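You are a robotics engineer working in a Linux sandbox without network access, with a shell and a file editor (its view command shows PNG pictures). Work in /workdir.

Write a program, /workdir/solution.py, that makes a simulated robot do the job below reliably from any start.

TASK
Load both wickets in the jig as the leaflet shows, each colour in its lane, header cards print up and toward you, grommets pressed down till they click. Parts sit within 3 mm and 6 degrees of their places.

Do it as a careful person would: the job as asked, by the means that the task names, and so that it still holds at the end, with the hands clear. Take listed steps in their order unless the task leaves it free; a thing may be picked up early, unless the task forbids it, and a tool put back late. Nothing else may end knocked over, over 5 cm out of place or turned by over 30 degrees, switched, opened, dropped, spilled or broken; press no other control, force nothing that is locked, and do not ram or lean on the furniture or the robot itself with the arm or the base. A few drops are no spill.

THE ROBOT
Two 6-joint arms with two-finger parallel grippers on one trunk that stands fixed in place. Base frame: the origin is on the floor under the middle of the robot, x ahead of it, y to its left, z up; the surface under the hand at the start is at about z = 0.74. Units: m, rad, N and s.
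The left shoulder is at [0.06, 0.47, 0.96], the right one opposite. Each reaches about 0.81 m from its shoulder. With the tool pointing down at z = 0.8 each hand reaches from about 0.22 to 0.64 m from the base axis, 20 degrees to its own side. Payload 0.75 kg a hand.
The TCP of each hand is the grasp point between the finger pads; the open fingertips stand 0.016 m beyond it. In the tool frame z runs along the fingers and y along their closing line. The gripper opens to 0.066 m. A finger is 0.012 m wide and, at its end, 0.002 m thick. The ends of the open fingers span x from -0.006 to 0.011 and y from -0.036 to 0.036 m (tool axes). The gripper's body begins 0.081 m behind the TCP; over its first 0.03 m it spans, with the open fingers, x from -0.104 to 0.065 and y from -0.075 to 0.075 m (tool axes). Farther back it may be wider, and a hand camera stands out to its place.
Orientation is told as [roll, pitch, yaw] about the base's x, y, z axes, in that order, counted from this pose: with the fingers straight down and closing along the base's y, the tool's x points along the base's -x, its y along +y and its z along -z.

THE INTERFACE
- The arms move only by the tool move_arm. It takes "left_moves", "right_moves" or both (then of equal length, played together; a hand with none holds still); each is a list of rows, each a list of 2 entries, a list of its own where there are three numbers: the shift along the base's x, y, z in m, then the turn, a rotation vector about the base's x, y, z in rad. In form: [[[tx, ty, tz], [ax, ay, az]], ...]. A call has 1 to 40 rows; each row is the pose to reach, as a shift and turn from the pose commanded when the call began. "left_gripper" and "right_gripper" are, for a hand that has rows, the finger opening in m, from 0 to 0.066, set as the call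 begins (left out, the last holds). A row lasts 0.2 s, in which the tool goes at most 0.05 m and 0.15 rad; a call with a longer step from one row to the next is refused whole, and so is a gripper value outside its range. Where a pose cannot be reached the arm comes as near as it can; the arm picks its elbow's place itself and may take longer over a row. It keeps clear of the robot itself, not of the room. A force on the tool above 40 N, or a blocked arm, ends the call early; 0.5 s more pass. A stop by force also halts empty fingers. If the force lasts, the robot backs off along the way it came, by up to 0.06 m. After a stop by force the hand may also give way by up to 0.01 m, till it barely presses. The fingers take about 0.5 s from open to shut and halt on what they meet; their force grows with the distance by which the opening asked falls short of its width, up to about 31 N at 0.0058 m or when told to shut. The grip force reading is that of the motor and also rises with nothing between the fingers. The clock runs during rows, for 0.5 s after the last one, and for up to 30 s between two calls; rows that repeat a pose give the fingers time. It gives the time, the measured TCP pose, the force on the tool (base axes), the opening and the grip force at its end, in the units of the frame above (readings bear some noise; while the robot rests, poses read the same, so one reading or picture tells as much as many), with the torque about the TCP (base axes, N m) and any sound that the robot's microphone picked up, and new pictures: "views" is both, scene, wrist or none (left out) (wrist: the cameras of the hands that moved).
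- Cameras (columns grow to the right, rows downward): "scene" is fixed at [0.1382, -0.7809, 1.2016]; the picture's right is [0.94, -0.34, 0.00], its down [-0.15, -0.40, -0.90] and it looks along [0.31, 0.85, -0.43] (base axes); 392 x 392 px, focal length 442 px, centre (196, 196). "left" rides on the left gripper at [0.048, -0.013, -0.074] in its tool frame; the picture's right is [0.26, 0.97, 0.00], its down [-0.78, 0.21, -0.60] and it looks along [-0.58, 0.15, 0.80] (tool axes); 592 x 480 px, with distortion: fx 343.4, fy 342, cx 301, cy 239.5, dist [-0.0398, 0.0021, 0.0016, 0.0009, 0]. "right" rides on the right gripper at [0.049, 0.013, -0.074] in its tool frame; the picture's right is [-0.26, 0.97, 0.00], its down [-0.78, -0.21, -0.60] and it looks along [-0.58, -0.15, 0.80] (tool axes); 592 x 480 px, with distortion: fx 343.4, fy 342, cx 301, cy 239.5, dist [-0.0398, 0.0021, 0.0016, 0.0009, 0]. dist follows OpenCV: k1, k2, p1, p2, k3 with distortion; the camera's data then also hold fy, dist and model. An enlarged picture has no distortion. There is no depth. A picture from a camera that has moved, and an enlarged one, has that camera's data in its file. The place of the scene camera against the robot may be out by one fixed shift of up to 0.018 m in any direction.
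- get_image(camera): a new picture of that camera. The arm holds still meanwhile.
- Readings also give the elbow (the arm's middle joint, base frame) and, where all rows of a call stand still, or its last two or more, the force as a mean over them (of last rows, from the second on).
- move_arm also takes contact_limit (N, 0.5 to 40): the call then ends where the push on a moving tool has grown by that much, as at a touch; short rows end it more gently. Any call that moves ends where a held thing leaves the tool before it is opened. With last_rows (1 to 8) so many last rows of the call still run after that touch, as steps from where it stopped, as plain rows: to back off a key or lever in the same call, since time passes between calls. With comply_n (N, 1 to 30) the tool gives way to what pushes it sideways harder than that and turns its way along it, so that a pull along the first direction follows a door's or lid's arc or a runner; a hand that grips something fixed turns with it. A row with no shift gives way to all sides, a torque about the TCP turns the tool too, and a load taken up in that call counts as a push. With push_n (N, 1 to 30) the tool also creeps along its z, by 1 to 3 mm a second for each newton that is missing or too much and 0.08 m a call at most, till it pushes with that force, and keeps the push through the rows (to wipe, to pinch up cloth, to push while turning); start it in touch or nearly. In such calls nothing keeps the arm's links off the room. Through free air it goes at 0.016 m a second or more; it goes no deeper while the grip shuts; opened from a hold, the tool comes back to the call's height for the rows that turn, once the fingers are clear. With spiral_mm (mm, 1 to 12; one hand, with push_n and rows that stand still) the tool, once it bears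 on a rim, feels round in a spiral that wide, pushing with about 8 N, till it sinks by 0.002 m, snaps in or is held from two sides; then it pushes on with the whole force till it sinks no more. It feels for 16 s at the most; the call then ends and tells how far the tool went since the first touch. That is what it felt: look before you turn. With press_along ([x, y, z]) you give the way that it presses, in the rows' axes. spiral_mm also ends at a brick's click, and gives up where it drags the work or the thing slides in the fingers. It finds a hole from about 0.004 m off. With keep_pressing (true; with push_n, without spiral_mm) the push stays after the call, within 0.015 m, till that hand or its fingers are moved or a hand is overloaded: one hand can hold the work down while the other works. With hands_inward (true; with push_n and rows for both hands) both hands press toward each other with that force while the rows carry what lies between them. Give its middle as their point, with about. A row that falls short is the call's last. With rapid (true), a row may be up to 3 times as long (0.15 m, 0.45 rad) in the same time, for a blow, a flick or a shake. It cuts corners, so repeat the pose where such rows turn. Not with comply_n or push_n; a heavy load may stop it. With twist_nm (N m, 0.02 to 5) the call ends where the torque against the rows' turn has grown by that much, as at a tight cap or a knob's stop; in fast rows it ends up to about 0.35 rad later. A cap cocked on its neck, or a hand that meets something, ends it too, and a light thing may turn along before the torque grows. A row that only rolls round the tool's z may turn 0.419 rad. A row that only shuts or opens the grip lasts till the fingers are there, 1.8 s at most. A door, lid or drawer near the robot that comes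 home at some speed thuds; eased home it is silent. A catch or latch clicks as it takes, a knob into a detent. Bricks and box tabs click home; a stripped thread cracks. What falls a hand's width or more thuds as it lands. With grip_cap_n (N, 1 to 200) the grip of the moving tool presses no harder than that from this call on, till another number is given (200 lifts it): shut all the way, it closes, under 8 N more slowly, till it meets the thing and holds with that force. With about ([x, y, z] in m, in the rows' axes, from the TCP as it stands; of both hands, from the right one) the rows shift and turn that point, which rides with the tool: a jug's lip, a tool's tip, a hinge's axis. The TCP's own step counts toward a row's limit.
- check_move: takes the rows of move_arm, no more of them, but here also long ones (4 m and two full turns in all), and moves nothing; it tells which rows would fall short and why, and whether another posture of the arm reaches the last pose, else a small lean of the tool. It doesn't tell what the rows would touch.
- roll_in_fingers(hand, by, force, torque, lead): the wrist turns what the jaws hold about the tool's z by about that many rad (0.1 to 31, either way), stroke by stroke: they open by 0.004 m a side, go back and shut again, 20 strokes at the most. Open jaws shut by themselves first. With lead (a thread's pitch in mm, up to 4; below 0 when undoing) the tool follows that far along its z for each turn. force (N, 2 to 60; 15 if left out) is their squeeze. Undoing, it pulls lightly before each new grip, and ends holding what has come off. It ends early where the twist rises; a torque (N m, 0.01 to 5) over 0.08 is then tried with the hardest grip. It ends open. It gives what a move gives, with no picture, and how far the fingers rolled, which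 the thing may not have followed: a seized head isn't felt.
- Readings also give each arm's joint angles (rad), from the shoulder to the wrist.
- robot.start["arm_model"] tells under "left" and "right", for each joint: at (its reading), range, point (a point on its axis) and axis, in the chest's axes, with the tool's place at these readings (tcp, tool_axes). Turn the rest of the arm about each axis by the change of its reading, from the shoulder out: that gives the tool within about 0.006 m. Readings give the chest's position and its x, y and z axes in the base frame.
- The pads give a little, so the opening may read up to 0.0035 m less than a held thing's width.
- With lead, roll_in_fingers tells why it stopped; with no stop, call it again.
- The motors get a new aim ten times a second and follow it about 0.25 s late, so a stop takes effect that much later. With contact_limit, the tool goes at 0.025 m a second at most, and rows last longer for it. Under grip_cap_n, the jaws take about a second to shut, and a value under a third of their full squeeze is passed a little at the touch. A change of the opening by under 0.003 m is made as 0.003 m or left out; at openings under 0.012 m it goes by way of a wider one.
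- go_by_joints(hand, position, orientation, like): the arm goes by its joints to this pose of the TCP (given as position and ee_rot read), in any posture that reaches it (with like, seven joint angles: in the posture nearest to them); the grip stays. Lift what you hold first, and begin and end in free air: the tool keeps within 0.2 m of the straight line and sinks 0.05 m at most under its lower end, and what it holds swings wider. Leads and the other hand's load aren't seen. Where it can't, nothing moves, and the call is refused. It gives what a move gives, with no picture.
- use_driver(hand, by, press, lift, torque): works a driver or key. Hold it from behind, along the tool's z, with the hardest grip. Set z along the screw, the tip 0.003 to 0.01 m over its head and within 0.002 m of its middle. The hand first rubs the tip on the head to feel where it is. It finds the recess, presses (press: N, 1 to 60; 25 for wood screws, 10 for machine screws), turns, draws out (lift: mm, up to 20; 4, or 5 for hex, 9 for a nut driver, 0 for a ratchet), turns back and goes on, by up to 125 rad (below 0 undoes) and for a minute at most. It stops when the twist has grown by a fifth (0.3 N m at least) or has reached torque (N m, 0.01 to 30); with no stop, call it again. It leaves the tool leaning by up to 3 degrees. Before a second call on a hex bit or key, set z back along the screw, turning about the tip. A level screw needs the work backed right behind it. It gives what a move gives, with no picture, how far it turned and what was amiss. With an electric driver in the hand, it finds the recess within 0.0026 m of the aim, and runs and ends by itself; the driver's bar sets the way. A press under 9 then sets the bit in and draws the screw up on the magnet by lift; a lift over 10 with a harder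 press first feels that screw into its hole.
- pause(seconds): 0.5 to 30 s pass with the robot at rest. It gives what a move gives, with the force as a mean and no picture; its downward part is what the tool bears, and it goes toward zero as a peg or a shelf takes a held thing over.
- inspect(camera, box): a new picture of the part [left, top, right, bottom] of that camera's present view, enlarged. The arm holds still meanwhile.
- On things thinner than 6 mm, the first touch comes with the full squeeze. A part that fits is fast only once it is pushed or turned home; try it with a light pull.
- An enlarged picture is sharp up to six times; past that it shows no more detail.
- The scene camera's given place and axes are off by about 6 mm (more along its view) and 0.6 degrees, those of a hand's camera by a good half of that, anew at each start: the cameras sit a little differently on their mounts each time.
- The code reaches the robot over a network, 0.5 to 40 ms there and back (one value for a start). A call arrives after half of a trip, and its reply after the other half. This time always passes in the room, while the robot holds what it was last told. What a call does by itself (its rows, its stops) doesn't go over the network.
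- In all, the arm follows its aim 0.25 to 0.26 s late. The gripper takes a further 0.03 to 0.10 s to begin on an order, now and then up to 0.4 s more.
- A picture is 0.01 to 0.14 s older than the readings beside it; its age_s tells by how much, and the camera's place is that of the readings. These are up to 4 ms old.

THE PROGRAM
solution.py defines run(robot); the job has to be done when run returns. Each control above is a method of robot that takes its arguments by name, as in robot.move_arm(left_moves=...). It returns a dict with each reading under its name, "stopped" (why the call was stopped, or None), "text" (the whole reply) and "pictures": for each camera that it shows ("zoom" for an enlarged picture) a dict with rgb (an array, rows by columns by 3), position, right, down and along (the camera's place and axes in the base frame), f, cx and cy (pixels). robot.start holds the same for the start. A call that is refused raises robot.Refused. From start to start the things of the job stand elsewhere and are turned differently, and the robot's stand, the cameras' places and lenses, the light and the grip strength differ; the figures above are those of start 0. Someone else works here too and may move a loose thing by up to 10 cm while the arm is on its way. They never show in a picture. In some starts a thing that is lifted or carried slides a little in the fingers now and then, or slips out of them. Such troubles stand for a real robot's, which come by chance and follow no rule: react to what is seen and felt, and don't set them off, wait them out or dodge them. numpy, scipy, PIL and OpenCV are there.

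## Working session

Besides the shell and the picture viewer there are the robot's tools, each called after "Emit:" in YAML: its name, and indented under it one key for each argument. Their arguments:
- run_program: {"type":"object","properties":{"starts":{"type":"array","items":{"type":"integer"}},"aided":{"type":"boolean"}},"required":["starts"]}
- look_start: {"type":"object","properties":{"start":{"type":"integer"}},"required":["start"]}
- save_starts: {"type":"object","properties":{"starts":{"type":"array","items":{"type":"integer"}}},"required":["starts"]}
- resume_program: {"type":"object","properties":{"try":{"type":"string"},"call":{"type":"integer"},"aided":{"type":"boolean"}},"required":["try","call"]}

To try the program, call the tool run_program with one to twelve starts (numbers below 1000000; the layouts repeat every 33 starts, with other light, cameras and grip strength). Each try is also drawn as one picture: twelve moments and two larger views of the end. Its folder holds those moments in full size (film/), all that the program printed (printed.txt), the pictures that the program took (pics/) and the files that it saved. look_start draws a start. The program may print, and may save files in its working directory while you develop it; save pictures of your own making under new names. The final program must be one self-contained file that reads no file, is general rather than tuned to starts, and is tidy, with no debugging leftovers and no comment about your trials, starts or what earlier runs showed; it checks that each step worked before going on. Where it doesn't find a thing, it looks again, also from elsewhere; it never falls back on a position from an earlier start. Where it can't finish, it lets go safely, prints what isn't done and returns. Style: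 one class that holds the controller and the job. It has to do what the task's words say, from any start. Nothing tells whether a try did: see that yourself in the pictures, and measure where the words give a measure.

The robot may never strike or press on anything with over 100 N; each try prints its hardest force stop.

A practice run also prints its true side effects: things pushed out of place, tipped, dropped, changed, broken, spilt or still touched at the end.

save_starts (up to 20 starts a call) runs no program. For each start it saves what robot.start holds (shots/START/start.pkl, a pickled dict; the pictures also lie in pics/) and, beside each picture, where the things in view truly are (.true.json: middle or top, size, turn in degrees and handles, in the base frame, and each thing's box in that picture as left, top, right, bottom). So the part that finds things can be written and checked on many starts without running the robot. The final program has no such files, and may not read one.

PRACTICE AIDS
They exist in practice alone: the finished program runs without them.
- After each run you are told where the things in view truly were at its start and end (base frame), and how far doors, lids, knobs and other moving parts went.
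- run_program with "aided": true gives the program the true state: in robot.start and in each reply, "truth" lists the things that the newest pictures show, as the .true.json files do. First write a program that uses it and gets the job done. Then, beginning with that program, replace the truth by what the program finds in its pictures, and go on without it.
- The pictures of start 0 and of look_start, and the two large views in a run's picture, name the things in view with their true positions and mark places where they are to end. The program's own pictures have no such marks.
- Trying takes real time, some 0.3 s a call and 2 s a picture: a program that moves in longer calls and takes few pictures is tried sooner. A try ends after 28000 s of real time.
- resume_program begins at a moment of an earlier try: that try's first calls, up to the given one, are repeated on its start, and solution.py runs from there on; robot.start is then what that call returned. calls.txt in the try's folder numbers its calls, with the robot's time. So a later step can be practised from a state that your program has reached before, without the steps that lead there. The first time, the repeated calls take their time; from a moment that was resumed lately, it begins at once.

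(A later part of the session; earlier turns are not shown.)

```bash
cd /workdir && sed -n 830,1190p dev/core.py
```

```text
            poses.append(pose @ frame(-np.append(box[:, :2].mean(0), box[1, 2])))
            best[(abs((spots - spots[peak]) @ pose[:3, :2]) < 1.5 * half).all(-1)] = -9
        return poses

    # ---------------------------------------------------------------- calibration

    def viewpoint(self, arm, target, distance, yaw, lean):
        """Joint readings that aim the camera at a point, with the hand as near to this yaw and lean as can be."""
        yaws, leans = grid(np.radians(np.arange(-180, 180, 10)), np.radians(np.arange(-50, 51, 5))).T
        aimed = frame(-apply(arm.mount, (0, -0.05 * distance, distance)))
        poses = frame(target) @ spin(2, yaws) @ spin(1, -leans) @ DOWN @ aimed
        q, room = self.joints_for(arm, poses)
        usable = np.flatnonzero((room > 0.02) & (poses[:, 2, 3] > 0.11))
        if len(usable):
            usable = usable[self.clearance(poses[usable], self.hand_spheres(OPEN), self.solids()) > 0.025]
        if not len(usable):
            return None
        return q[usable[np.argmin((wrap(yaws - yaw) ** 2 + (3 * (leans - lean)) ** 2)[usable])]]

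    def look_at(self, arm, target, distance, yaw, lean):
        """A view of a point, or None where the arm can't get one."""
        for farther in (0, 0.05, 0.1, 0.2):
            q = self.viewpoint(arm, target, distance + farther, yaw, lean)
            if q is not None:
                self.take_turn(arm)
                self.travel(arm, q, None if arm.held else OPEN)
                return self.look(arm)
        return None

    def note_sighting(self, view, kind, fit):
        """Keeps the camera pose that a fit to the jig or the fingers implies, and calibrates anew."""
        seen = inverse(view.camera) @ fit.pivot
        lever = np.eye(6)
        lever[:3, 3:] = np.cross(np.eye(3), -inverse(seen)[:3, 3])
        floor = lever @ np.diag(np.repeat([0.0002, 0.0005], 3) ** 2) @ lever.T
        doubt = np.linalg.inv(fit.information + np.eye(6)) + floor
        view.arm.sightings.append(Record(q=view.q, of_jig=kind == "jig", seen=seen, seat=inverse(fit.pose) @ fit.pivot,
                                         weight=np.linalg.cholesky(np.linalg.inv(doubt)).T))
        self.calibrate(view.arm)
        view.camera = self.tool(view.arm, view.q) @ view.arm.mount
        self.mask_fingers(view)

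    def calibrate(self, arm):
        """Fits the arm's place, its joint offsets and its camera's mount to all its sightings."""
        q, of_jig, seen, seat, weight = (np.array([getattr(sighting, key) for sighting in arm.sightings])
                                         for key in ("q", "of_jig", "seen", "seat", "weight"))
        doubts = np.array([1, 1, 0.005, 0.002, 0.002, 1] + [0.025] * 6 + [0.004] * 3 + [0.01] * 3)
        expected = np.append(twist(arm.base) * (1, 1, 0, 0, 0, 1) - (0, 0, TABLE_Z, 0, 0, 0), np.zeros(12))

        def adopt(values):
            arm.base, arm.offsets = frame(values[:3], values[3:6]), values[6:12]
            arm.mount = arm.given_mount @ frame(values[12:15], values[15:])

        def residuals(values):
            adopt(values)
            cameras = np.where(of_jig[:, None, None], self.tool(arm, q), np.eye(4)) @ arm.mount
            errors = np.einsum("nij,nj->ni", weight, twist(inverse(cameras @ seen) @ seat))
            errors /= (1 + (errors ** 2).sum(1, keepdims=True) / 36) ** 0.25
            return np.append(errors, (values - expected) / doubts)

        start = np.concatenate([twist(arm.base), arm.offsets, twist(inverse(arm.given_mount) @ arm.mount)])
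        adopt(least_squares(residuals, start, x_scale=1e-3, max_nfev=30).x)

    def find_jig(self, arm):
        """Looks for the jig with an arm that isn't calibrated yet, and ties the arm to the jig's frame."""
        known = self.of_kind("jig")
        middle = np.array((-0.07, 0, 0) if known else (0.44, 0.04, 0))
        for x, y, yaw in ((0, 0, 0), (0, 0.1, 0.3), (0, -0.12, -0.3), (0.06, 0, -0.6 * arm.outward)):
            view = self.look_at(arm, middle + (x, y, 0), 0.40, yaw, -0.3)
            if view is None:
                continue
            self.learn_table_colour(view)
            if not arm.sightings:
                tool = self.tool(arm, view.q)
                fit = self.locate("fingers", tool, [view], [0.003] * 3 + [0.008] * 3, tool @ frame(TIP))
                if fit.support < 0.6:
                    continue
                self.note_sighting(view, "fingers", fit)
            area = [middle[:2] - 0.35, middle[:2] + 0.35]
            for guess in [np.eye(4)] if known else self.candidates("jig", [view], area, 0, 1):
                fit = self.locate("jig", guess, [view], (0.012, 0.012, 0.012, 0.03, 0.03, 0.05), without=known)
                if fit.support > 0.7 and fit.count > 80 and abs(heading(fit.pose)) < 0.6:
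                    change = inverse(fit.pose)
                    arm.base, view.camera = change @ arm.base, change @ view.camera
                    fit.pivot, fit.pose = change @ fit.pivot, np.eye(4)
                    self.note_sighting(view, "jig", fit)
                    if not known:
                        self.add("jig", np.eye(4))
                        for other in self.arms:
                            other.base = arm.base
                    return view
        raise Trouble("the jig wasn't found")

    def sight_jig(self, view, doubt):
        """Adds a view's sight of the jig to the calibration; doubt is how far (m) it may be from its place."""
        spread = np.array([1, 1, 0.7, 2, 2, 3]) * doubt
        fit = self.locate("jig", np.eye(4), [view], spread, without=self.of_kind("jig"))
        if fit.support > 0.6 and fit.count > 60:
            self.note_sighting(view, "jig", fit)
            return True
        return False

    def prepare_arm(self, arm):
        """Calibrates an arm on views of the jig from many sides. Returns the views."""
        views, sighted = [self.find_jig(arm)], 1
        for x, y, distance, yaw, lean in ((-0.06, 0, 0.30, -30, -10), (-0.04, 0, 0.26, -70, 0), (-0.03, 0.03, 0.24, -20, 20),
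                                          (-0.02, 0.02, 0.22, 25, 0), (-0.06, 0.03, 0.27, 70, -15), (-0.05, 0, 0.26, 140, -35),
                                          (-0.01, -0.02, 0.22, -50, 25), (0, 0.04, 0.21, 0, -5),
                                          (-0.05, 0, 0.32, 10, 10), (-0.05, 0, 0.30, -50, -20), (-0.05, 0.05, 0.28, 45, -20)):
            view = self.look_at(arm, (x, y * arm.outward, JIG_TOP), distance, np.radians(yaw) * arm.outward, np.radians(lean))
            if view and self.sight_jig(view, 0.008 if sighted < 4 else 0.003):
                views.append(view)
                sighted += 1
            if sighted == 9:
                break
        if sighted < 6:
            raise Trouble(f"the {arm.side} arm couldn't be calibrated")
        for view in views:
            view.camera = self.tool(arm, view.q) @ arm.mount
        return views

    def overview(self, arm, turn=0.0):
        """Views of this arm's half of the table."""
        spots = ((0.33, 0.04), (0.56, 0.04), (0.57, 0.24), (0.33, 0.26), (0.33, 0.47), (0.54, 0.44))
        views = [self.look_at(arm, apply(arm.base, (x, y * arm.outward + 0.03, TABLE_Z)), 0.38, turn, -0.35) for x, y in spots]
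        return [view for view in views if view]

    # ---------------------------------------------------------------- survey

    def best_views(self, kind, pose, views):
        """The three views that show a thing best: the nearer and the more complete, the better."""
        def exposure(view):
            points = self.visible_edges(view, kind, pose, solids[:0], 12)[0]
            local = apply(inverse(view.camera) @ pose, points)
            shown = sample(view.free, project(view, local)[None])[0] * (local[:, 2] > 0.02)
            return np.mean(shown * ~hidden(view.camera[:3, 3], apply(pose, points), solids)) ** 3 / length(local).mean()

        solids = self.solids()
        return sorted(views, key=exposure, reverse=True)[:3]

    def fit_resting(self, kind, guess, views, doubt, without=()):
        """Fits a thing that may be off its guess by doubt (m) along the table, but hardly in height or tilt."""
        points = apply(guess, corners(BOXES[kind]))
        reach = min(length((points - points.mean(0))[:, :2]).max(), 0.12)
        turn = {"grommet": 1e-4, "wicket": 0.03}.get(kind, doubt / reach) if guess[2, 2] > 0.7 else doubt / reach
        tilt = 0.02 if kind == "wicket" else 0.005
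        return self.locate(kind, guess, views, (doubt, doubt, 0.0015, tilt, tilt, turn), frame(points.mean(0)), without)

    def fit_anyhow(self, kind, guess, views, doubt, without=()):
        """Fits a thing whose ends may be off its guess by doubt (m) in any direction."""
        half = np.ptp(BOXES[kind], axis=0) / 2
        turns = (0.1, 0.1, 1e-4) if kind == "grommet" else doubt / np.sqrt(half @ half - half ** 2)
        return self.locate(kind, guess, views, (doubt, doubt, doubt, *turns), without=without)

    def recognise(self, kind, guess, views, fitter, doubt):
        """Fits a thing, either way round, to the views that show it best. None unless it fits well."""
        views, middle = self.best_views(kind, guess, views), frame(BOXES[kind].mean(0))
        ways = [guess, guess @ middle @ spin(2, np.pi) @ inverse(middle)][:1 + (kind in FLAT)]
        fit = max((fitter(kind, way, views, doubt) for way in ways), key=lambda fit: fit.merit)
        shown = fit.shown > 0.45 if kind == "wicket" else fit.colour > 0.4
        return fit if fit.support > 0.5 and fit.count > 20 and shown and not self.taken(kind, fit.pose) else None

    def taken(self, kind, pose):
        """Whether a thing at this pose would have its middle in a known thing."""
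        spots = [(apply(inverse(thing.pose), middle_of(kind, pose)), BOXES[thing.kind]) for thing in self.things
                 if thing.kind == kind or {thing.kind, kind} != {"wicket", "grommet"}]
        return any((spot > low).all() and (spot < high).all() for spot, (low, high) in spots)

    def covers(self, kind, pose):
        """Whether a thing at this pose would lie over or under a known one of its kind."""
        spots = [apply(inverse(thing.pose), middle_of(kind, pose)) for thing in self.of_kind(kind)]
        return any(((spot > BOXES[kind][0]) & (spot < BOXES[kind][1]))[:2].all() for spot in spots)

    def add(self, kind, pose, astray=False):
        """Notes a thing; astray tells that it no longer lies where it did at the start."""
        self.things.append(Record(kind=kind, pose=pose, astray=astray, blank=False, placed=False, snapped=False))
        return self.things[-1]

    def forget(self, thing):
        """Strikes a thing that isn't where it was; a wicket may have gone together with its holder."""
        self.last_seen = middle_of(thing.kind, thing.pose) * (1, 1, 0)
        gone = [thing] + [holder for holder in self.of_kind("holder")
                          if thing.kind == "wicket" and length(holder.pose[:3, 3] - thing.pose[:3, 3]) < 0.01]
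        self.things = [other for other in self.things if not any(other is item for item in gone)]

    def lose(self, arm):
        """Notes that the held part has slipped out."""
        self.forget(arm.held)
        arm.held = None

    def missing(self):
        """The kinds of which too few things are known."""
        return [kind for kind, count in COUNTS.items() if len(self.of_kind(kind)) < count]

    def find_leaflet(self, views):
        """Adds the leaflet if it shows: its foot gives its line, and its sides its place on that line."""
        kind, solids, fits = "leaflet", self.solids(), []
        for guess in self.candidates(kind, views, BEHIND_JIG, 0, 3):
            if abs(heading(guess)) < 0.6:
                pose = self.fit_resting(kind, guess, self.best_views(kind, guess, views), 0.012).pose
                poses = pose @ frame(grid([0], np.arange(-0.22, 0.22, 0.002), [0]))
                scores = sum(self.agreement(self.clues(view, kind, pose, solids), poses, 2) for view in views)
                fit = self.recognise(kind, poses[scores.argmax()], views, self.fit_resting, 0.004)
                fits += [(scores.max(), fit.pose)] if fit else []
        if fits:
            self.add(kind, max(fits, key=lambda fit: fit[0])[1])

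    def survey(self, views, area, kinds):
        """Adds the things of these kinds that lie level in the area, on the table or on a card rest."""
        for kind in filter(COLOURS.get, kinds):
            guesses = [guess for height in ((REST_TOP, 0) if kind in CARDS else (0,))
                       for guess in self.candidates(kind, views, area, height, COUNTS[kind] + 2) if not self.taken(kind, guess)]
            fits = [self.recognise(kind, guess, views, self.fit_resting, 0.004) for guess in guesses]
            for fit in sorted(filter(None, fits), key=lambda fit: -fit.merit):
                if kind in self.missing() and not self.covers(kind, fit.pose):
                    card = self.add(kind, fit.pose)
                    if kind == "backing" and card.pose[2, 3] > REST_TOP / 2 and len(self.of_kind("rest")) < 2:
                        self.add("rest", card.pose @ frame((-0.03, 0, -REST_TOP)))

    def check_holders(self):
        """Takes a close look for a missing wicket at each holder that isn't known to have one."""
        for holder in self.of_kind("holder"):
            guess = raised(holder.pose, SLOT_FLOOR)
            if "wicket" in self.missing() and not self.taken("wicket", guess):
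                wicket = self.add("wicket", guess)
                middle, yaw = middle_of("wicket", guess), wrap(2 * heading(guess)) / 2
                view = self.look_at(self.nearest_arm(middle), middle, 0.22, yaw, -0.2)
                if not (view and self.measure(wicket, view, 0.002)):
                    self.things.pop()

    def dropped(self, kind, seat, spots, relief):
        """The poses in which a part comes to rest on a relief when it is let down at each x, y and yaw."""
        seat = frame(-middle_of(kind, seat)) @ seat
        spheres = np.float32(self.part_spheres(kind, seat))
        tips = np.cross(spheres[:, :3] / np.maximum(abs(spheres[:, :3]).max(0), 0.02) ** 2, (0, 0, 1))
        poses = frame(spots * (1, 1, 0), spots * (0, 0, 1))
        for step in np.geomspace(0.008, 0.0002, 22):  # the side that bears is raised till the middle lies lowest
            centres = apply(np.float32(poses), spheres[:, :3])
            needs = sample(relief.heights, (centres[..., 1::-1] - relief.corner[::-1]) / relief.cell) - centres[..., 2]
            poses = poses @ frame(turn=step * tips)[needs.argmax(1)]
        poses[:, 2, 3] = needs.max(1) + spheres[0, 3]
        return poses @ seat

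    def likely_poses(self, kind, seat, views, area, relief):
        """The few distinct poses of a dropped part in the area that agree best with the views."""
        alike = solids_of(thing for thing in self.things if kind in COLOURS and thing.kind in COLOURS
                          and length(np.subtract(COLOURS[thing.kind], COLOURS[kind])[:2]) < 0.2)
        clues = [self.clues(view, kind, frame(view.camera[:3, 3] * (1, 1, 0) + (0.1, 0, 0)) @ seat, alike[:0]) for view in views]
        for clue in clues:
            if kind == "wicket":
                clue.field = self.edge_field(1.5 * clue.thin, clue.free)
            if clue.colour is not None:
                clue.colour[silhouette(clue.view, clue.view.camera, alike) & (clue.colour > 0)] = 0
        size = np.ptp(BOXES[kind], axis=0).max()
        spots = self.random.uniform([*area[0], -np.pi], [*area[1], np.pi], (15000 + int(6e5 * np.ptp(area, axis=0).prod()), 3))
        for blur, keep, scatter in ((6, 1000, 0.004), (4, 400, 0.002), (2.5, 400, 0)):
            poses = [self.dropped(kind, seat, some, relief) for some in np.array_split(spots, 1 + len(spots) // 10000)]
            scores = np.concatenate([sum(self.agreement(clue, some, blur) for clue in clues) for some in poses])
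            best = np.argsort(-scores)[:keep]
            poses, spots = np.concatenate(poses)[best], np.repeat(spots[best], 15, 0)
            spots += self.random.normal(size=spots.shape) * scatter * np.array([1, 1, 2 / size])
        distinct = []
        while len(poses) and len(distinct) < 3:
            distinct.append(poses[0])
            poses = poses[length(middle_of(kind, poses) - middle_of(kind, poses[0])) > 0.012]
        return distinct

    def best_fit(self, kind, views, area):
        """The best fit, or None, of a thing that lies anyhow in the area: in its place, on the table or on others."""
        xs, ys = (np.arange(low - 0.1, high + 0.1, 0.002) for low, high in np.transpose(area))
        heights = ground(grid(xs, ys), self.solids(without=self.of_kind("wicket", "leaflet")))
        relief = Record(heights=np.float32(heights).reshape(len(xs), -1), corner=np.float32([xs[0], ys[0]]), cell=0.002)
        guesses = [place.pose for place in self.places if place.kind == kind and not place.thing][:1]
        for seat in seats(kind):
            guesses += self.likely_poses(kind, seat, views, area, relief)
        fits = filter(None, (self.recognise(kind, guess, views, self.fit_anyhow, 0.003) for guess in guesses))
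        return max(fits, key=lambda fit: fit.merit, default=None)

    def look_round(self, point, distance, turn):
        """Views of a point from three sides, with the known things blanked out."""
        arm = self.nearest_arm(point)
        views = [self.look_at(arm, point, distance, yaw + turn, lean) for yaw, lean in ((-0.8, -0.3), (0, -0.55), (0.8, -0.3))]
        views = [view for view in views if view]
        for view in views:
            self.mask_known(view)
        return views

    def gather(self, kind, views, area):
        """Adds a missing thing that shows in the views, if a closer look bears it out."""
        fit = self.best_fit(kind, views, area)
        if fit:
            middle = middle_of(kind, fit.pose)
            views = self.look_round(middle, 0.16 + 0.5 * np.ptp(BOXES[kind], axis=0).max(), 0.3)
            fit = views and self.best_fit(kind, views, middle[:2] + [[-0.03], [0.03]])
        if fit and fit.support > 0.65:
            self.add(kind, fit.pose, astray=True)

    def nearest_arm(self, point):
        return min(self.arms, key=lambda arm: length(apply(arm.base, arm.shoulder) - point))

    def search(self):
        """Looks for the missing things: where one was last seen, then patch by patch over the whole table."""
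        patches = apply(self.arms[0].base, grid((0.32, 0.57), np.arange(-0.46, 0.6, 0.21), [TABLE_Z]))
        patches = [self.last_seen, *patches[np.argsort(length(patches - self.last_seen))]]
        for turn, patch in product((0, 0.6), patches):
            if not self.missing() or not self.patience:
                return
            self.patience -= 1
            views, area = self.look_round(patch, 0.34, turn), patch[:2] + [[-0.14], [0.14]]
            for kind in self.missing() if views else ():
                if kind == "wicket":
                    self.check_holders()
                if kind in self.missing():
                    self.gather(kind, views, area)
                if kind != "grommet" and kind in self.missing():
                    self.survey(views, area, [kind])

    # ---------------------------------------------------------------- planning

    @staticmethod
    def ways(kind):
        """The turns under which a part stays the same."""
        return spin(2, np.radians(np.arange(0, 360, {"grommet": 15, "wicket": 180}.get(kind, 360))))

    def holds(self, kind):
        """The ways to hold a part: tool poses in its frame, widths, costs and whether the camera faces the holes."""
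        leans, around = np.radians(np.arange(-50, 51, 5)), np.radians(np.arange(0, 360, 15))
        if kind == "grommet":
            rows = grid([0], [0], [0.0065], around, leans, [0.014], [0])
        elif kind == "wicket":
            leans = np.radians(np.arange(-110, 111, 5))
            rows = np.vstack([grid([0], [0], [0.052, 0.07], [0, np.pi], leans, [0.036], [0]),
                              grid([0], [LEG_Y, -LEG_Y], [0.052, 0.07], around, leans, [0.004], [1.5])])
        else:
            middle = BOXES[kind][:, 0].mean()
            along = [0.004] if kind == "header" else np.arange(-0.06, 0.061, 0.015)
            rows = grid(middle + np.array(along), [0], [0.004 if kind in WADS else -0.002], [0, np.pi], leans, [0.056], [0])
            rows[:, 6] = ((rows[:, 0] - middle) / 0.035) ** 2
            if kind == "header":
                rows = np.vstack([rows, grid([middle], [0], [-0.002], [np.pi / 2, -np.pi / 2], leans, [0.042], [2])])
            rows[:, 2] += 0.005 * abs(np.sin(rows[:, 4]))
        yaws, leans, widths, costs = rows[:, 3:].T
        poses = frame(rows[:, :3]) @ spin(2, yaws) @ spin(1, -leans) @ DOWN @ frame((0, 0, 0.002 * (kind == "wicket")) - TIP)
        if kind == "wicket":  # a camera in its plane measures it badly
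            costs = costs + 4 * np.exp(-(apply(poses, EYE)[:, 0] / 0.025) ** 2)
        own = np.array([planes(block) for block in blocks(kind)])
        usable = self.room_for_hand(poses, widths, own, floor=-1) > 0.001
        return Record(poses=poses[usable], widths=widths[usable], costs=costs[usable],
                      facing=((yaws == 0) | (kind not in FLAT))[usable])

    @staticmethod
    def gape(width):
        """The opening with which the fingers pass a part of this width."""
        return min(width + 0.012, OPEN) if width else 0.0

    def room_for_hand(self, poses, widths, solids, floor=0.0):
        """The clearance of the hand at each pose, its fingers opened to pass these widths."""
        gaps = np.zeros(len(poses))
        for width in np.unique(widths):
            gaps[widths == width] = self.clearance(poses[widths == width], self.hand_spheres(self.gape(width)), solids, floor)
        return gaps
```

```bash
cd /workdir && sed -n 1190,1500p dev/core.py
```

```text
        return gaps

    def strain(self, arm, kind, poses, holds, solids=None, care=0.6, most_lean=MOST_LEAN):
        """The cost of each hold (columns) on a part at each pose (rows); infinite where it can't be had.

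        care is the weight of the tool's lean.
        """
        tools = poses[:, None] @ holds.poses
        q, room = self.joints_for(arm, tools)
        leans = np.arccos(np.clip(-tools[..., 2, 2], -1, 1))
        costs = 0.02 / (abs(room) + 0.02) + 0.05 * q[..., 5] ** 2 + 0.4 / q[..., 2] ** 4 + care * (leans ** 2 + 6 * leans ** 4)
        costs += sum(2 * np.exp(-(length(q - shunned) / 0.25) ** 2) for shunned in arm.shunned)
        costs[(room <= 0) | (leans > most_lean)] = np.inf
        if solids is not None:
            rows, columns = np.nonzero(costs < np.inf)
            tools, widths = tools[rows, columns], holds.widths[columns]
            bottoms = apply(poses, corners(BOXES[kind]))[rows, :, 2].min(-1)
            tips = apply(tools, finger_blocks(0)[0])[..., 2].min(-1)
            tools[:, 2, 3] += np.maximum(bottoms + 0.0015 - tips, 0)
            gaps = np.minimum(*(self.room_for_hand(raised(tools, rise), widths, solids) for rise in (0, 0.02)))
            reachable = self.joints_for(arm, raised(tools, 0.06))[1] > -0.1
            tightness = 0.0005 / (np.maximum(gaps, 0) + 0.0005) - 2000 * np.minimum(gaps, 0)
            costs[rows, columns] += np.where((gaps > -0.003) & reachable, tightness, np.inf)
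        return costs

    def grasp_for(self, thing, holds, solids):
        """The cheapest of the holds on a part where it lies, with either arm."""
        costs = [holds.costs + self.strain(arm, thing.kind, thing.pose[None], holds, solids)[0] for arm in self.arms]
        arm, hold = np.unravel_index(np.argmin(costs), np.shape(costs))
        return Record(cost=np.min(costs), arm=self.arms[arm], thing=thing, hold=holds.poses[hold], width=holds.widths[hold])

    def spots(self, kind, seat, solids):
        """Free places on the table or the jig at which a part can be put down so, and the costs of their crampedness."""
        spots = self.random.uniform((0.2, -0.3, -np.pi), (0.55, 0.4, np.pi), (12000, 3))
        poses = frame(apply(self.arms[0].base, spots * (1, 1, 0)) * (1, 1, 0), spots * (0, 0, 1))
        footing = apply(poses, np.clip(apply(seat, corners(BOXES[kind])), -0.04, 0.04))
        on_jig = ((footing > BOXES["jig"][0]) & (footing < BOXES["jig"][1]))[..., :2].all((1, 2))
        poses[on_jig, 2, 3] = JIG_TOP
        spheres = self.part_spheres(kind, seat)
        gaps = self.clearance(poses, spheres, solids, floor=-1)
        if on_jig.any():
            gaps[on_jig] = self.clearance(poses[on_jig], spheres, solids[1:], floor=-1)
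        free = np.flatnonzero(gaps > 0.008)[:1500]
        return poses[free] @ seat, 0.01 / gaps[free]

    def plan(self, thing, place, later=None):
        """The cheapest way to take a part to its place, straight or by a spot where it is put down first.

        With later, the solids that will be there when the part is due, it is only put down for now.
        """
        kind, holds, now = thing.kind, self.holds(thing.kind), self.solids(without=[thing])
        then = now if later is None else np.concatenate([now, later])
        ways, routes, picks, sets = self.ways(kind), [], {}, {}
        for arm in self.arms:
            ends = self.strain(arm, kind, place.pose @ ways, holds, then, 1.4) + np.where(holds.facing, 0, np.inf)
            picks[arm.side] = holds.costs + self.strain(arm, kind, thing.pose[None], holds, now)[0]
            sets[arm.side] = holds.costs + ends.min(0)
            costs = picks[arm.side] + ends + (0 if later is None else np.inf)
            way, hold = np.unravel_index(costs.argmin(), costs.shape)
            routes.append(Record(cost=costs.min(), arm=arm, hold=hold, way=ways[way], spot=None))
        if min(route.cost for route in routes) > DETOUR + 1:
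            spots, cramped = self.spots(kind, seats(kind)[0], then)
            for giver, taker in product(self.arms if len(spots) else [], repeat=2):
                chosen = np.arange(len(spots))
                for obstacles in (None, then):
                    first, second = (self.via(arm, kind, spots[chosen], holds, costs[arm.side], obstacles)
                                     for arm, costs in ((giver, picks), (taker, sets)))
                    costs = first.min(1) + second.min(1) + cramped[chosen] + length(spots[chosen, :3, 3] - thing.pose[:3, 3])
                    best = np.argsort(costs)[:80]
                    chosen = chosen[best]
                routes.append(Record(cost=costs[best[0]] + DETOUR, arm=giver, hold=first[best[0]].argmin(), spot=spots[chosen[0]]))
        route = min(routes, key=lambda route: route.cost)
        route.thing, route.width, route.hold = thing, holds.widths[route.hold], holds.poses[route.hold]
        return route

    def loose(self, kind):
        """The parts of a kind that aren't placed yet, from right to left."""
        return sorted((thing for thing in self.of_kind(kind) if not thing.placed), key=lambda thing: thing.pose[1, 3])

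    def choose(self, place):
        """The route of the loose part that suits a place: one that is astray, else the one on the same side."""
        things = self.loose(place.kind)
        if not things:
            raise Trouble(f"no {place.kind} was found")
        rank = sum(other.kind == place.kind and not other.thing and other.pose[1, 3] < place.pose[1, 3] for other in self.places)
        for thing in things:
            if thing.kind == "grommet" and thing.pose[2, 2] < 0.5:  # it lies on its side, so either end may come up
                cost, pose = self.plan(thing, place).cost, thing.pose
                thing.pose = pose @ frame((0, 0, BOXES["grommet"][1, 2]), (np.pi, 0, 0))
                thing.pose = pose if cost < self.plan(thing, place).cost else thing.pose
        routes = [self.plan(thing, place) for thing in things]
        costs = [length(thing.pose[:3, 3] - place.pose[:3, 3]) if place.kind in WADS else 10 * abs(n - rank)
                 for n, thing in enumerate(things)]
        return routes[np.argmin([min(route.cost, 30) + cost - 50 * route.thing.astray for route, cost in zip(routes, costs)])]

    def far_grommet(self):
        """A route that brings near a grommet which the loaded jig would put out of easy reach, or None."""
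        later, holds = solids_of(self.places[:-4]), self.holds("grommet")
        for thing, place in zip(self.loose("grommet"), sorted(self.places[-4:], key=lambda place: place.pose[1, 3])):
            now = self.solids(without=[thing])
            if self.grasp_for(thing, holds, np.concatenate([now, later])).cost > self.grasp_for(thing, holds, now).cost + 0.5:
                route = self.plan(thing, place, later)
                if route.cost < np.inf:
                    return route
        return None

    def via(self, arm, kind, spots, holds, costs, solids):
        """The costs of the holds with the strain at each spot added; only the cheapest holds are tried."""
        tried = np.argsort(costs)[:40]
        total = np.full((len(spots), len(costs)), np.inf)
        some = Record(poses=holds.poses[tried], widths=holds.widths[tried])
        total[:, tried] = costs[tried] + self.strain(arm, kind, spots, some, solids)
        return total

    # ---------------------------------------------------------------- handling

    def go_over(self, arm, pose, opening=None):
        """Travels to a tool pose in free air."""
        self.take_turn(arm)
        self.travel(arm, self.joints_for(arm, pose)[0], opening)

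    def widest(self, pose, least):
        """The full opening, which hides the least from the camera, if there is room for it at a tool pose."""
        return OPEN if self.clearance(pose[None], self.hand_spheres(OPEN), self.solids())[0] > 0.006 else least

    def measure(self, thing, view, doubt):
        """Measures a resting thing anew. False if it doesn't show where it was."""
        fit = self.fit_resting(thing.kind, thing.pose, [view], doubt, [thing])
        if fit.count < 15 or fit.support < (0.6 if fit.colour > 0.4 else 0.75):
            return False
        thing.pose = fit.pose
        return True

    def confirm(self, arm, thing, doubt):
        """Measures a part with the hand's camera, or strikes it. Returns the view."""
        view = self.look(arm)
        if not self.measure(thing, view, doubt):
            self.forget(thing)
            raise Trouble(f"the {thing.kind} isn't where it was")
        return view

    @staticmethod
    def shows_print(view, header):
        """Whether a header's top is more mottled along its line of print than along its bare end."""
        def mottle(x):
            spots = grid(x + np.linspace(-0.002, 0.002, 5), np.linspace(-0.018, 0.018, 73), [BOXES["header"][1, 2]])
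            pixels = project(view, apply(inverse(view.camera) @ header.pose, spots)).reshape(5, -1, 2)
            shades = np.log(sample(view.image, pixels)[..., 0] + 4)
            return np.percentile(abs(shades - cv2.blur(shades, (9, 1))), 60)

        return mottle(-0.014) > min(2.2 * mottle(0.009), 0.03)

    def reach(self, route):
        """Measures a part from close by and brings the fingers to its hold, but no deeper than what lies under them."""
        arm, thing, hold = route.arm, route.thing, route.hold
        clear = apply(thing.pose, corners(BOXES[thing.kind]))[:, 2].max() - apply(thing.pose @ hold, TIP)[2] + 0.02
        opening = self.widest(raised(thing.pose @ hold, clear), self.gape(route.width))
        self.go_over(arm, raised(thing.pose @ hold, clear + 0.01), opening)
        for doubt in (0.003, 0.001):
            self.settle(arm, raised(thing.pose @ hold, clear))
            view = self.confirm(arm, thing, doubt)
        if thing.kind == "header" and not thing.blank and not self.shows_print(view, thing):
            thing.blank = True
            raise Trouble("a header lies print down")
        tips = apply(thing.pose @ hold, finger_blocks(self.gape(route.width))[:2, ::2].reshape(-1, 3))
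        pose = raised(thing.pose @ hold, max((ground(tips, self.solids()) - tips[:, 2]).max() - 0.0005, 0))
        self.set_fingers(arm, self.gape(route.width))
        self.approach(arm, raised(pose, 0.005), TIP, 0.0008)
        self.sink(arm, pose, TIP)

    def grasp(self, route):
        """Shuts the fingers on a part."""
        arm, thing = route.arm, route.thing
        self.reach(route)
        self.set_fingers(arm, 0, SQUEEZE.get(thing.kind, 12))
        for _ in range(3):
            if arm.opening > route.width + 0.002:  # the fingertips drag on what lies under them
                self.nod(arm, 0.0007)
        if thing.kind not in SQUEEZE:
            self.set_fingers(arm, 0)
        if not route.width - 0.0045 < arm.opening < route.width + 0.002:
            self.forget(thing)
            raise Trouble(f"the fingers missed the {thing.kind}")
        arm.grip = inverse(self.tool(arm)) @ thing.pose
        arm.grip[1, 3] = inverse(route.hold)[1, 3]
        arm.held, arm.width = thing, arm.opening

    def way_out(self, thing, fixed):
        """The level shift, clear of the fixed solids, after which a part is best taken; else the one most into the open."""
        kind, holds = thing.kind, self.holds(thing.kind)
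        pose = levelled(kind, thing.pose) if kind in FLAT else thing.pose
        shifts = grid(np.linspace(-0.04, 0.04, 9), np.linspace(-0.04, 0.04, 9), [0])
        spheres = self.part_spheres(kind, pose)
        gaps, all_gaps = (np.array([self.clearance(frame(share * shifts + (0, 0, 0.001)), spheres, solids, floor=-1)
                                    for share in (0, 0.2, 0.5, 0.8, 1.1)]) for solids in (fixed, self.solids(without=[thing])))
        costs = [holds.costs + self.strain(arm, kind, frame(0.7 * shifts) @ pose, holds, fixed) for arm in self.arms]
        costs = np.min(costs, (0, 2)) + 10 * length(shifts) + 2 * (all_gaps.min(0) < gaps.min(0) - 0.001)
        costs = np.minimum(costs, 50 - 3 * np.minimum(gaps[-1], 0.03) - length(shifts) - self.random.random(len(shifts)) / 50)
        return shifts[np.argmin(np.where(gaps.min(0) >= np.minimum(gaps[0], 0.0005), costs, np.inf))]

    def shove(self, thing):
        """Drags a part that the fingers can't get round into the open, with their shut tips pressed on its top.

        Loose grommets may be swept along; they are looked for anew.
        """
        kind, light = thing.kind, [other for other in self.loose("grommet") if other is not thing]
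        shift = self.way_out(thing, self.solids(without=[thing, *light]))
        yaws, leans = grid(np.radians(np.arange(0, 360, 15)), np.radians(np.arange(-40, 41, 10))).T
        top = frame(apply(thing.pose, BOXES[kind].mean(0) * (1, 1, 2)))
        tools = top @ spin(2, yaws) @ spin(1, -leans) @ DOWN @ frame(-TIP)
        pushes = Record(poses=inverse(thing.pose) @ tools, widths=np.zeros(len(tools)), costs=0)
        route = self.grasp_for(thing, pushes, self.solids(without=[thing]))
        if route.cost == np.inf:
            self.forget(thing)
            raise Trouble(f"the {kind} can't be reached")
        arm = route.arm
        self.reach(route)
        start = self.tool(arm)
        for _ in range(4):
            way = self.miss(arm, frame(shift) @ start, TIP)[:3] * (1, 1, 0) @ arm.base[:3, :3]
            if length(way) > 0.005:
                rows = [[(share * way).tolist(), [0, 0, 0]] for share in np.clip(np.linspace(-0.3, 1, 20), 0, 1)]
                self.read(self.robot.move_arm(**{arm.side + "_moves": rows}, push_n=4))
        self.anchor(arm)
        thing.pose = frame(self.miss(arm, start, TIP)[:3] * (-1, -1, 0)) @ thing.pose
        self.let_go(arm)
        for grommet in light:
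            if self.clearance(grommet.pose[None], self.part_spheres("grommet", np.eye(4)), solids_of([thing]), floor=-1) < 0:
                self.forget(grommet)
        self.confirm(arm, thing, 0.01)

    def pick(self, route):
        """Takes a part up and measures how it sits in the fingers."""
        self.grasp(route)
        self.rise(route.arm, 0.035, 0.005)
        self.check_grip(route.arm, self.look(route.arm))

    def check_grip(self, arm, view):
        """Measures how the held part sits in the fingers."""
        thing, tool = arm.held, self.tool(arm, view.q)
        force = self.reply[arm.side + "_grip_force"] * (thing.kind == "grommet")
        squash = inverse(arm.grip) @ np.diag([1, 1 - SQUASH * force, 1, 1]) @ arm.grip
        fits = []
        for spread in ((0.002, 0.0007, 0.002, 0.015, 0.04, 0.015), (0.004, 0.001, 0.005, 0.03, 0.15, 0.1)):
            fits.append(self.locate(thing.kind, thing.pose @ squash, [view], spread, tool @ frame(TIP), [thing]))
        fit = fits[int(fits[1].merit > fits[0].merit + 0.04 * fits[0].count)]
        if fit.support < 0.5:
            raise Trouble(f"the {thing.kind} doesn't show in the fingers")
        thing.pose = fit.pose @ np.linalg.inv(squash)
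        arm.grip = inverse(tool) @ thing.pose

    def lower(self, arm, pose):
        """Brings the held part to just over a pose, or as near to it as the fingertips allow."""
        tips = apply(pose @ inverse(arm.grip), finger_blocks(arm.opening)[:2].reshape(-1, 3))
        bottom = apply(pose, corners(BOXES[arm.held.kind]))[:, 2].min()
        pose = raised(pose, max(bottom - tips[:, 2].min(), 0)) @ inverse(arm.grip)
        middle = apply(arm.grip, BOXES[arm.held.kind].mean(0))
        self.glide(arm, raised(pose, 0.003), 0.004)
        for _ in range(6):
            self.trim(arm, pose, middle, 0.0007, 5)
            if self.miss(arm, pose, middle)[2] > -0.002:
                return
            self.nod(arm, -0.002)

    def press(self, arm, pose):
        """Pushes the held grommet down on its line, harder step by step, and tells whether it snapped home."""
        point, snaps = arm.grip[:3, 3], self.snaps
        push = -2 * self.jacobian(arm, arm.q, point)[2] / STIFFNESS  # 2 N more
        self.set_fingers(arm, 0)
        for _ in range(20):
            self.follow(arm, [arm.command + push + self.correction(arm, pose, point)] * 2, 0.004)
            if self.snaps > snaps or self.reply[arm.side + "_wrist_force"][2] > 32:
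                break
        arm.ways = np.zeros(6)
        self.follow(arm, [arm.q + self.lead(arm.q, arm.ways)] * 2, 0.01)
        self.trim(arm, pose, point, 0.0005, 6)
        return self.snaps > snaps

    def let_go(self, arm):
        """Opens the fingers and draws them up clear of the part."""
        arm.held = None
        self.set_fingers(arm, self.gape(arm.opening + 0.002))
        self.nod(arm, 0.006)
        self.rise(arm, 0.045)
        self.set_fingers(arm, self.widest(self.tool(arm), min(arm.opening, OPEN)))

    def put_down(self, arm, spot):
        """Puts the held part down at a free spot."""
        self.go_over(arm, raised(spot, 0.03) @ inverse(arm.grip))
        with suppress(Trouble):
            self.check_grip(arm, self.look(arm))
        self.settle(arm, raised(spot, 0.012) @ inverse(arm.grip))
        self.lower(arm, spot)
        thing = arm.held
        self.let_go(arm)
        thing.pose, thing.astray = spot, True
        self.confirm(arm, thing, 0.002)

    def set_aside(self, arm):
        """Puts the held part down wherever it can be taken up afresh."""
        thing, solids = arm.held, self.solids(without=[arm.held])
        attitude = seats(thing.kind)[0] if thing.kind in FLAT else thing.pose
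        spots, costs = self.spots(thing.kind, grounded(thing.kind, attitude), solids)
        hold = Record(poses=inverse(arm.grip)[None], widths=np.array([arm.opening]))
        costs += self.strain(arm, thing.kind, spots, hold, solids)[:, 0]
        if np.min(costs, initial=np.inf) == np.inf:
            costs = length(spots[:, :3, 3] - thing.pose[:3, 3])
        self.rise(arm, max(0.1 - thing.pose[2, 3], 0))
        self.put_down(arm, spots[costs.argmin()])

    def measure_wicket(self, lane, view):
```

```bash
cd /workdir && sed -n 1500,1775p dev/core.py
```

```text
    def measure_wicket(self, lane, view):
        """Measures how a wicket stands in its slot, from all views since it was last touched."""
        lane.views.append(view)
        guess = lane.wicket.pose
        fit = self.locate("wicket", guess, lane.views, (0.0007, 0.0005, 0.0007, 0.02, 0.04, 0.02), guess, [lane.wicket])
        if fit.support > 0.5 and fit.count > 10:
            lane.wicket.pose = fit.pose

    def mouth(self, place, way):
        """The pose at which a part begins to go onto the legs or into the slot."""
        if place.kind == "wicket":
            return raised(place.pose, JIG_TOP - SLOT_FLOOR) @ way
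        wicket = place.lane.wicket.pose
        turn = wrap(2 * heading(wicket)) / 2
        leg = (place.pose[1, 3] - place.lane.y) * np.sign(wicket[1, 1])
        return frame(apply(wicket, (0, leg, BOXES["wicket"][1, 2])), (0, 0, turn)) @ way

    def aim(self, arm, place, way):
        """Holds the part where the camera sees it beside its target, measures both, and gives the mouth."""
        kind, mouth = place.kind, self.mouth(place, way)
        ahead = -(mouth @ inverse(arm.grip))[:3, 0] * (1, 1, 0)
        ahead /= length(ahead)
        if kind in FLAT:
            height = max(mouth[2, 3] - 0.014 - BOXES[kind][1, 2], place.pose[2, 3] + 0.012)
            beside = frame((0, 0, height - mouth[2, 3]) - 0.032 * ahead) @ mouth
        else:
            beside = frame(0.014 * ahead + (0, 0, 0.008)) @ mouth
        self.go_over(arm, raised(beside, mouth[2, 3] + 0.02 - beside[2, 3]) @ inverse(arm.grip))
        self.settle(arm, beside @ inverse(arm.grip))
        view = self.look(arm)
        self.check_grip(arm, view)
        if kind == "wicket":
            fit = self.locate("jig", np.eye(4), [view], (0.001, 0.001, 0.0007, 0.002, 0.002, 0.003), mouth, self.of_kind("jig"))
            return fit.pose @ mouth if fit.support > 0.6 else mouth
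        self.measure_wicket(place.lane, view)
        mouth = self.mouth(place, way)
        self.rise(arm, mouth[2, 3] + 0.012 - arm.held.pose[2, 3])
        return mouth

    def thread(self, arm, mouth):
        """Feeds the held part through its mouth in short steps, kept on its line till it is guided or stalls."""
        pose, point = mouth @ inverse(arm.grip), arm.grip[:3, 3]
        self.settle(arm, raised(pose, 0.008), point)
        arc = arm.base[:3, :3] @ self.jacobian(arm, arm.q, point)[:3, 1]
        aimed = np.inf
        for _ in range(20):
            height = -self.miss(arm, pose, point)[2]
            if height < -0.006 or height > aimed + 0.009:
                return
            aimed = min(aimed, height) - 0.002
            if height > -0.002:
                line = frame(arc / arc[2] * (height + 0.001)) @ pose
                self.trim(arm, line, point, 0.0005 + 0.1 * max(height - 0.002, 0), 8 if height > 0.001 else 1)
            self.nod(arm, -0.002)

    def insert(self, arm, place, way):
        """Threads the held part onto the legs or into the slot.

        Where it stalls, the height of the touch tells how far the camera misjudged its distance, and it
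        is tried again, a little to each side.
        """
        bias, turned = np.zeros(3), [(0, 0, 1), (0, 0, -1)] * (place.kind == "wicket")
        for ahead, aside, turn in [(0, 0, 0), (0, 0, 0), *turned, (1, 0, 0), (-1, 0, 0), (0, 1, 0), (0, -1, 0), (2, 0, 0), (-2, 0, 0)]:
            mouth = self.aim(arm, place, way)
            offset = 0.0013 * self.tool(arm)[:3, :2] @ (ahead, aside) * (1, 1, 0)
            self.thread(arm, frame(bias + offset) @ mouth @ spin(2, 0.07 * turn))
            place.lane.views = []
            view = self.look(arm)
            self.check_grip(arm, view)
            height, sight = (arm.held.pose - mouth)[2, 3], (arm.held.pose - view.camera)[:3, 3]
            if height < -0.004:
                return
            bias = sight / min(sight[2], -0.05) * np.clip(height + 0.0007, -0.003, 0.003)
            self.nod(arm, 0.012)
            self.rise(arm, 0.012)
        raise Trouble(f"the {place.kind} doesn't go in")

    @staticmethod
    def is_threaded(thing, place):
        """Whether a part is on the legs, or in the slot, of an open place."""
        top = JIG_TOP if place.kind == "wicket" else SLOT_FLOOR + BOXES["wicket"][1, 2]
        return (thing.kind == place.kind and not place.thing and thing.pose[2, 3] < top - 0.003
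                and thing.pose[2, 2] > 0.9 and length((thing.pose - place.pose)[:2, 3]) < 0.007)

    @staticmethod
    def misfit(thing, place):
        """How far a part's middle is from where it belongs."""
        return length(middle_of(thing.kind, thing.pose) - middle_of(place.kind, place.pose))

    def seat(self, arm, place):
        """Lowers the threaded part home, presses a grommet till it snaps, lets go, and measures how it sits."""
        thing, poses = arm.held, place.pose @ self.ways(place.kind)
        pose = poses[np.argmin(abs(wrap(heading(poses) - heading(thing.pose))))]
        self.lower(arm, pose)
        if thing.kind == "grommet" and not thing.snapped:
            thing.snapped = self.press(arm, pose @ inverse(arm.grip))
        self.let_go(arm)
        thing.pose, place.tries = pose, place.tries + 1
        views = [self.look(arm), self.look_at(arm, middle_of(thing.kind, pose), 0.18, -0.7 * arm.outward, 0.1)]
        place.lane.views = [view for view in views if view]
        fit = self.fit_anyhow(thing.kind, pose, place.lane.views, 0.003 if thing.kind == "wicket" else 0.0015, [thing])
        if fit.support > 0.5:
            thing.pose = fit.pose
        if thing.kind == "wicket":
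            place.lane.wicket = thing
        if place.tries == 3 or self.misfit(thing, place) < 0.0025 and thing.snapped == (thing.kind == "grommet"):
            thing.placed, place.thing = True, thing

    # ---------------------------------------------------------------- the job

    def read_lanes(self, views):
        """Lays out the places of all parts in the leaflet's order; the labels tell each lane's colour."""
        def blueness(y):
            spots = LABEL[0] + (0, y, 0) + grid(np.linspace(0.1, 0.9, 5), np.linspace(0.1, 0.9, 9), [0]) * (LABEL[1] - LABEL[0])
            return sum(sample(self.likeness(view, "blue") - self.likeness(view, "pink"),
                              project(view, apply(inverse(view.camera), spots))[None]).sum() for view in views)

        blue = max((LANE_Y, -LANE_Y), key=blueness)
        self.lanes = [Record(y=y, colour=colour, wicket=None, views=[]) for y, colour in zip((blue, -blue), WADS)]
        self.places, height = [], SLOT_FLOOR
        for layer in ("wicket", "backing", "wad", "wad", "header", "grommet"):
            for lane, leg in product(self.lanes, (LEG_Y, -LEG_Y) if layer == "grommet" else (0,)):
                kind = lane.colour if layer == "wad" else layer
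                self.places.append(Record(kind=kind, lane=lane, pose=frame((0, lane.y + leg, height)), thing=None, tries=0))
            height = JIG_TOP if layer == "wicket" else height + BOXES[kind][1, 2]

    def get_ready(self):
        """Calibrates both arms and finds all things."""
        views = []
        for arm in self.arms:
            self.anchor(arm)
        for arm in self.arms:
            views += self.prepare_arm(arm) + self.overview(arm)
        self.add("pedestal", self.arms[0].base @ frame((0, 0, TABLE_Z)))
        self.read_lanes(views)
        self.find_leaflet(views)
        for y in (0, 0.15, -0.15):
            if not self.of_kind("leaflet"):
                views += self.look_round(np.array([0.1, y, 0]), 0.4, 0)
                self.find_leaflet(views)
        self.survey(views, TABLE, self.missing())
        self.check_holders()

    def recover(self):
        """Frees the hands after a trouble."""
        for arm in self.arms:
            if arm.held and arm.opening < arm.width / 2:
                self.lose(arm)
            if arm.held and not any(self.is_threaded(arm.held, place) for place in self.places):
                self.set_aside(arm)
            elif arm.opening < OPEN - 0.003:
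                self.let_go(arm)

    def persist(self, step, *arguments):
        """Repeats a step till it tells that it is done; a posture in which it went wrong is shunned from then on."""
        for _ in range(20):
            try:
                self.recover()
                self.search()
                if step(*arguments):
                    return
            except self.failures as trouble:
                print("Trouble:", trouble)
                self.active.shunned.append(self.active.q)
        raise Trouble("too many troubles")

    def free(self, thing):
        """Brings a part that can't be taken to its place from where it lies into a better position."""
        holds = self.holds(thing.kind)
        if thing.kind in FLAT:  # one that lies on a slant may be taken with upright fingers, too
            roll = np.arctan2(*thing.pose[2, 1:3])
            level = spin(0, -roll) @ frame((0, 0, -BOXES[thing.kind][1, 1] * abs(np.sin(roll))))
            holds = Record(poses=np.concatenate([holds.poses, level @ holds.poses]), costs=np.tile(holds.costs, 2),
                           widths=np.append(holds.widths, holds.widths * np.cos(roll)))
        route = self.grasp_for(thing, holds, self.solids(without=[thing]))
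        if route.cost < np.inf:
            self.pick(route)
            self.set_aside(route.arm)
        else:
            self.shove(thing)

    def turn_over(self, thing):
        """Tips a header that lies print down past its edge and lets it fall on its other face."""
        kind, holds, solids = thing.kind, self.holds(thing.kind), self.solids(without=[thing])
        spots, cramped = self.spots(kind, seats(kind)[0], solids)
        spots = spots[np.argsort(cramped)[:400]] @ inverse(seats(kind)[0])
        spots = np.concatenate([raised(spots, height) @ grounded(kind, spin(1, tilt))
                                for height, tilt in product((0.015, 0.04), (1.9, -1.9))])
        picks = [self.strain(arm, kind, thing.pose[None], holds, solids)[0] for arm in self.arms]
        costs = np.array([pick + self.strain(arm, kind, spots, holds, solids, 0.2, 1.3) for arm, pick in zip(self.arms, picks)])
        if costs.min() == np.inf:
            return self.free(thing)
        arm, spot, hold = np.unravel_index(np.argmin(costs + 40 * spots[:, 2, 3:]), costs.shape)
        self.pick(Record(arm=self.arms[arm], thing=thing, hold=holds.poses[hold], width=holds.widths[hold]))
        self.put_down(self.arms[arm], spots[spot])

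    def fetch_grommet(self):
        """Brings one far grommet near. True when there is none."""
        route = self.far_grommet()
        if route:
            self.pick(route)
            self.put_down(route.arm, route.spot)
        return not route

    def fill(self, place):
        """Does the next step toward having a part in a place. True when it is in."""
        for thing in self.loose(place.kind):
            if self.is_threaded(thing, place):
                route = self.grasp_for(thing, self.holds(thing.kind), self.solids(without=[thing]))
                self.grasp(route)
                self.seat(route.arm, place)
                return thing.placed
        route = self.choose(place)
        if route.thing.blank:
            self.turn_over(route.thing)
        elif route.cost == np.inf:
            self.free(route.thing)
        elif route.spot is None:
            self.pick(route)
            self.insert(route.arm, place, route.way)
            self.seat(route.arm, place)
        else:
            self.pick(route)
            self.put_down(route.arm, route.spot)
        return route.thing.placed

    def review(self):
        """Measures the uppermost parts, the headers and the grommets, once more."""
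        for lane in self.lanes:
            target = np.array([-0.01, lane.y, 0.06])
            views = [self.look_at(self.nearest_arm(target), target, 0.2, yaw, -0.1) for yaw in (-0.6, 0.6)]
            views = [view for view in views if view]
            for place in self.places[-6:]:
                if place.lane is lane and views:
                    fit = self.fit_anyhow(place.kind, place.thing.pose, views, 0.0007, [place.thing])
                    if fit.support > 0.7 and fit.count > 30:
                        place.thing.pose = fit.pose

    def report(self):
        """Prints what isn't done."""
        faults = [] if self.places else ["nothing is loaded"]
        for place in self.places:
            name = f"the {place.kind} at height {place.pose[2, 3]:.3f} m in the {place.lane.colour} lane"
            if not place.thing:
                faults.append(f"{name} is missing")
            elif self.misfit(place.thing, place) > 0.003:
                faults.append(f"{name} is {1000 * self.misfit(place.thing, place):.0f} mm off")
            elif place.kind == "grommet" and not place.thing.snapped:
                faults.append(f"{name} didn't click")
        print("Not done: " + "; ".join(faults) if faults else "Done: both wickets are loaded.")

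    def run(self):
        """Does the whole job and takes the hands away."""
        try:
            self.get_ready()
            for place in self.places:
                if place.kind != "grommet":
                    self.persist(self.fetch_grommet)
                self.persist(self.fill, place)
            self.review()
        except self.failures as trouble:
            print("Giving up:", trouble)
            with suppress(*self.failures):
                self.recover()
        for arm in self.arms:
            with suppress(*self.failures):
                self.park(arm)
        self.report()


def run(robot):
    WicketLoader(robot).run()
```

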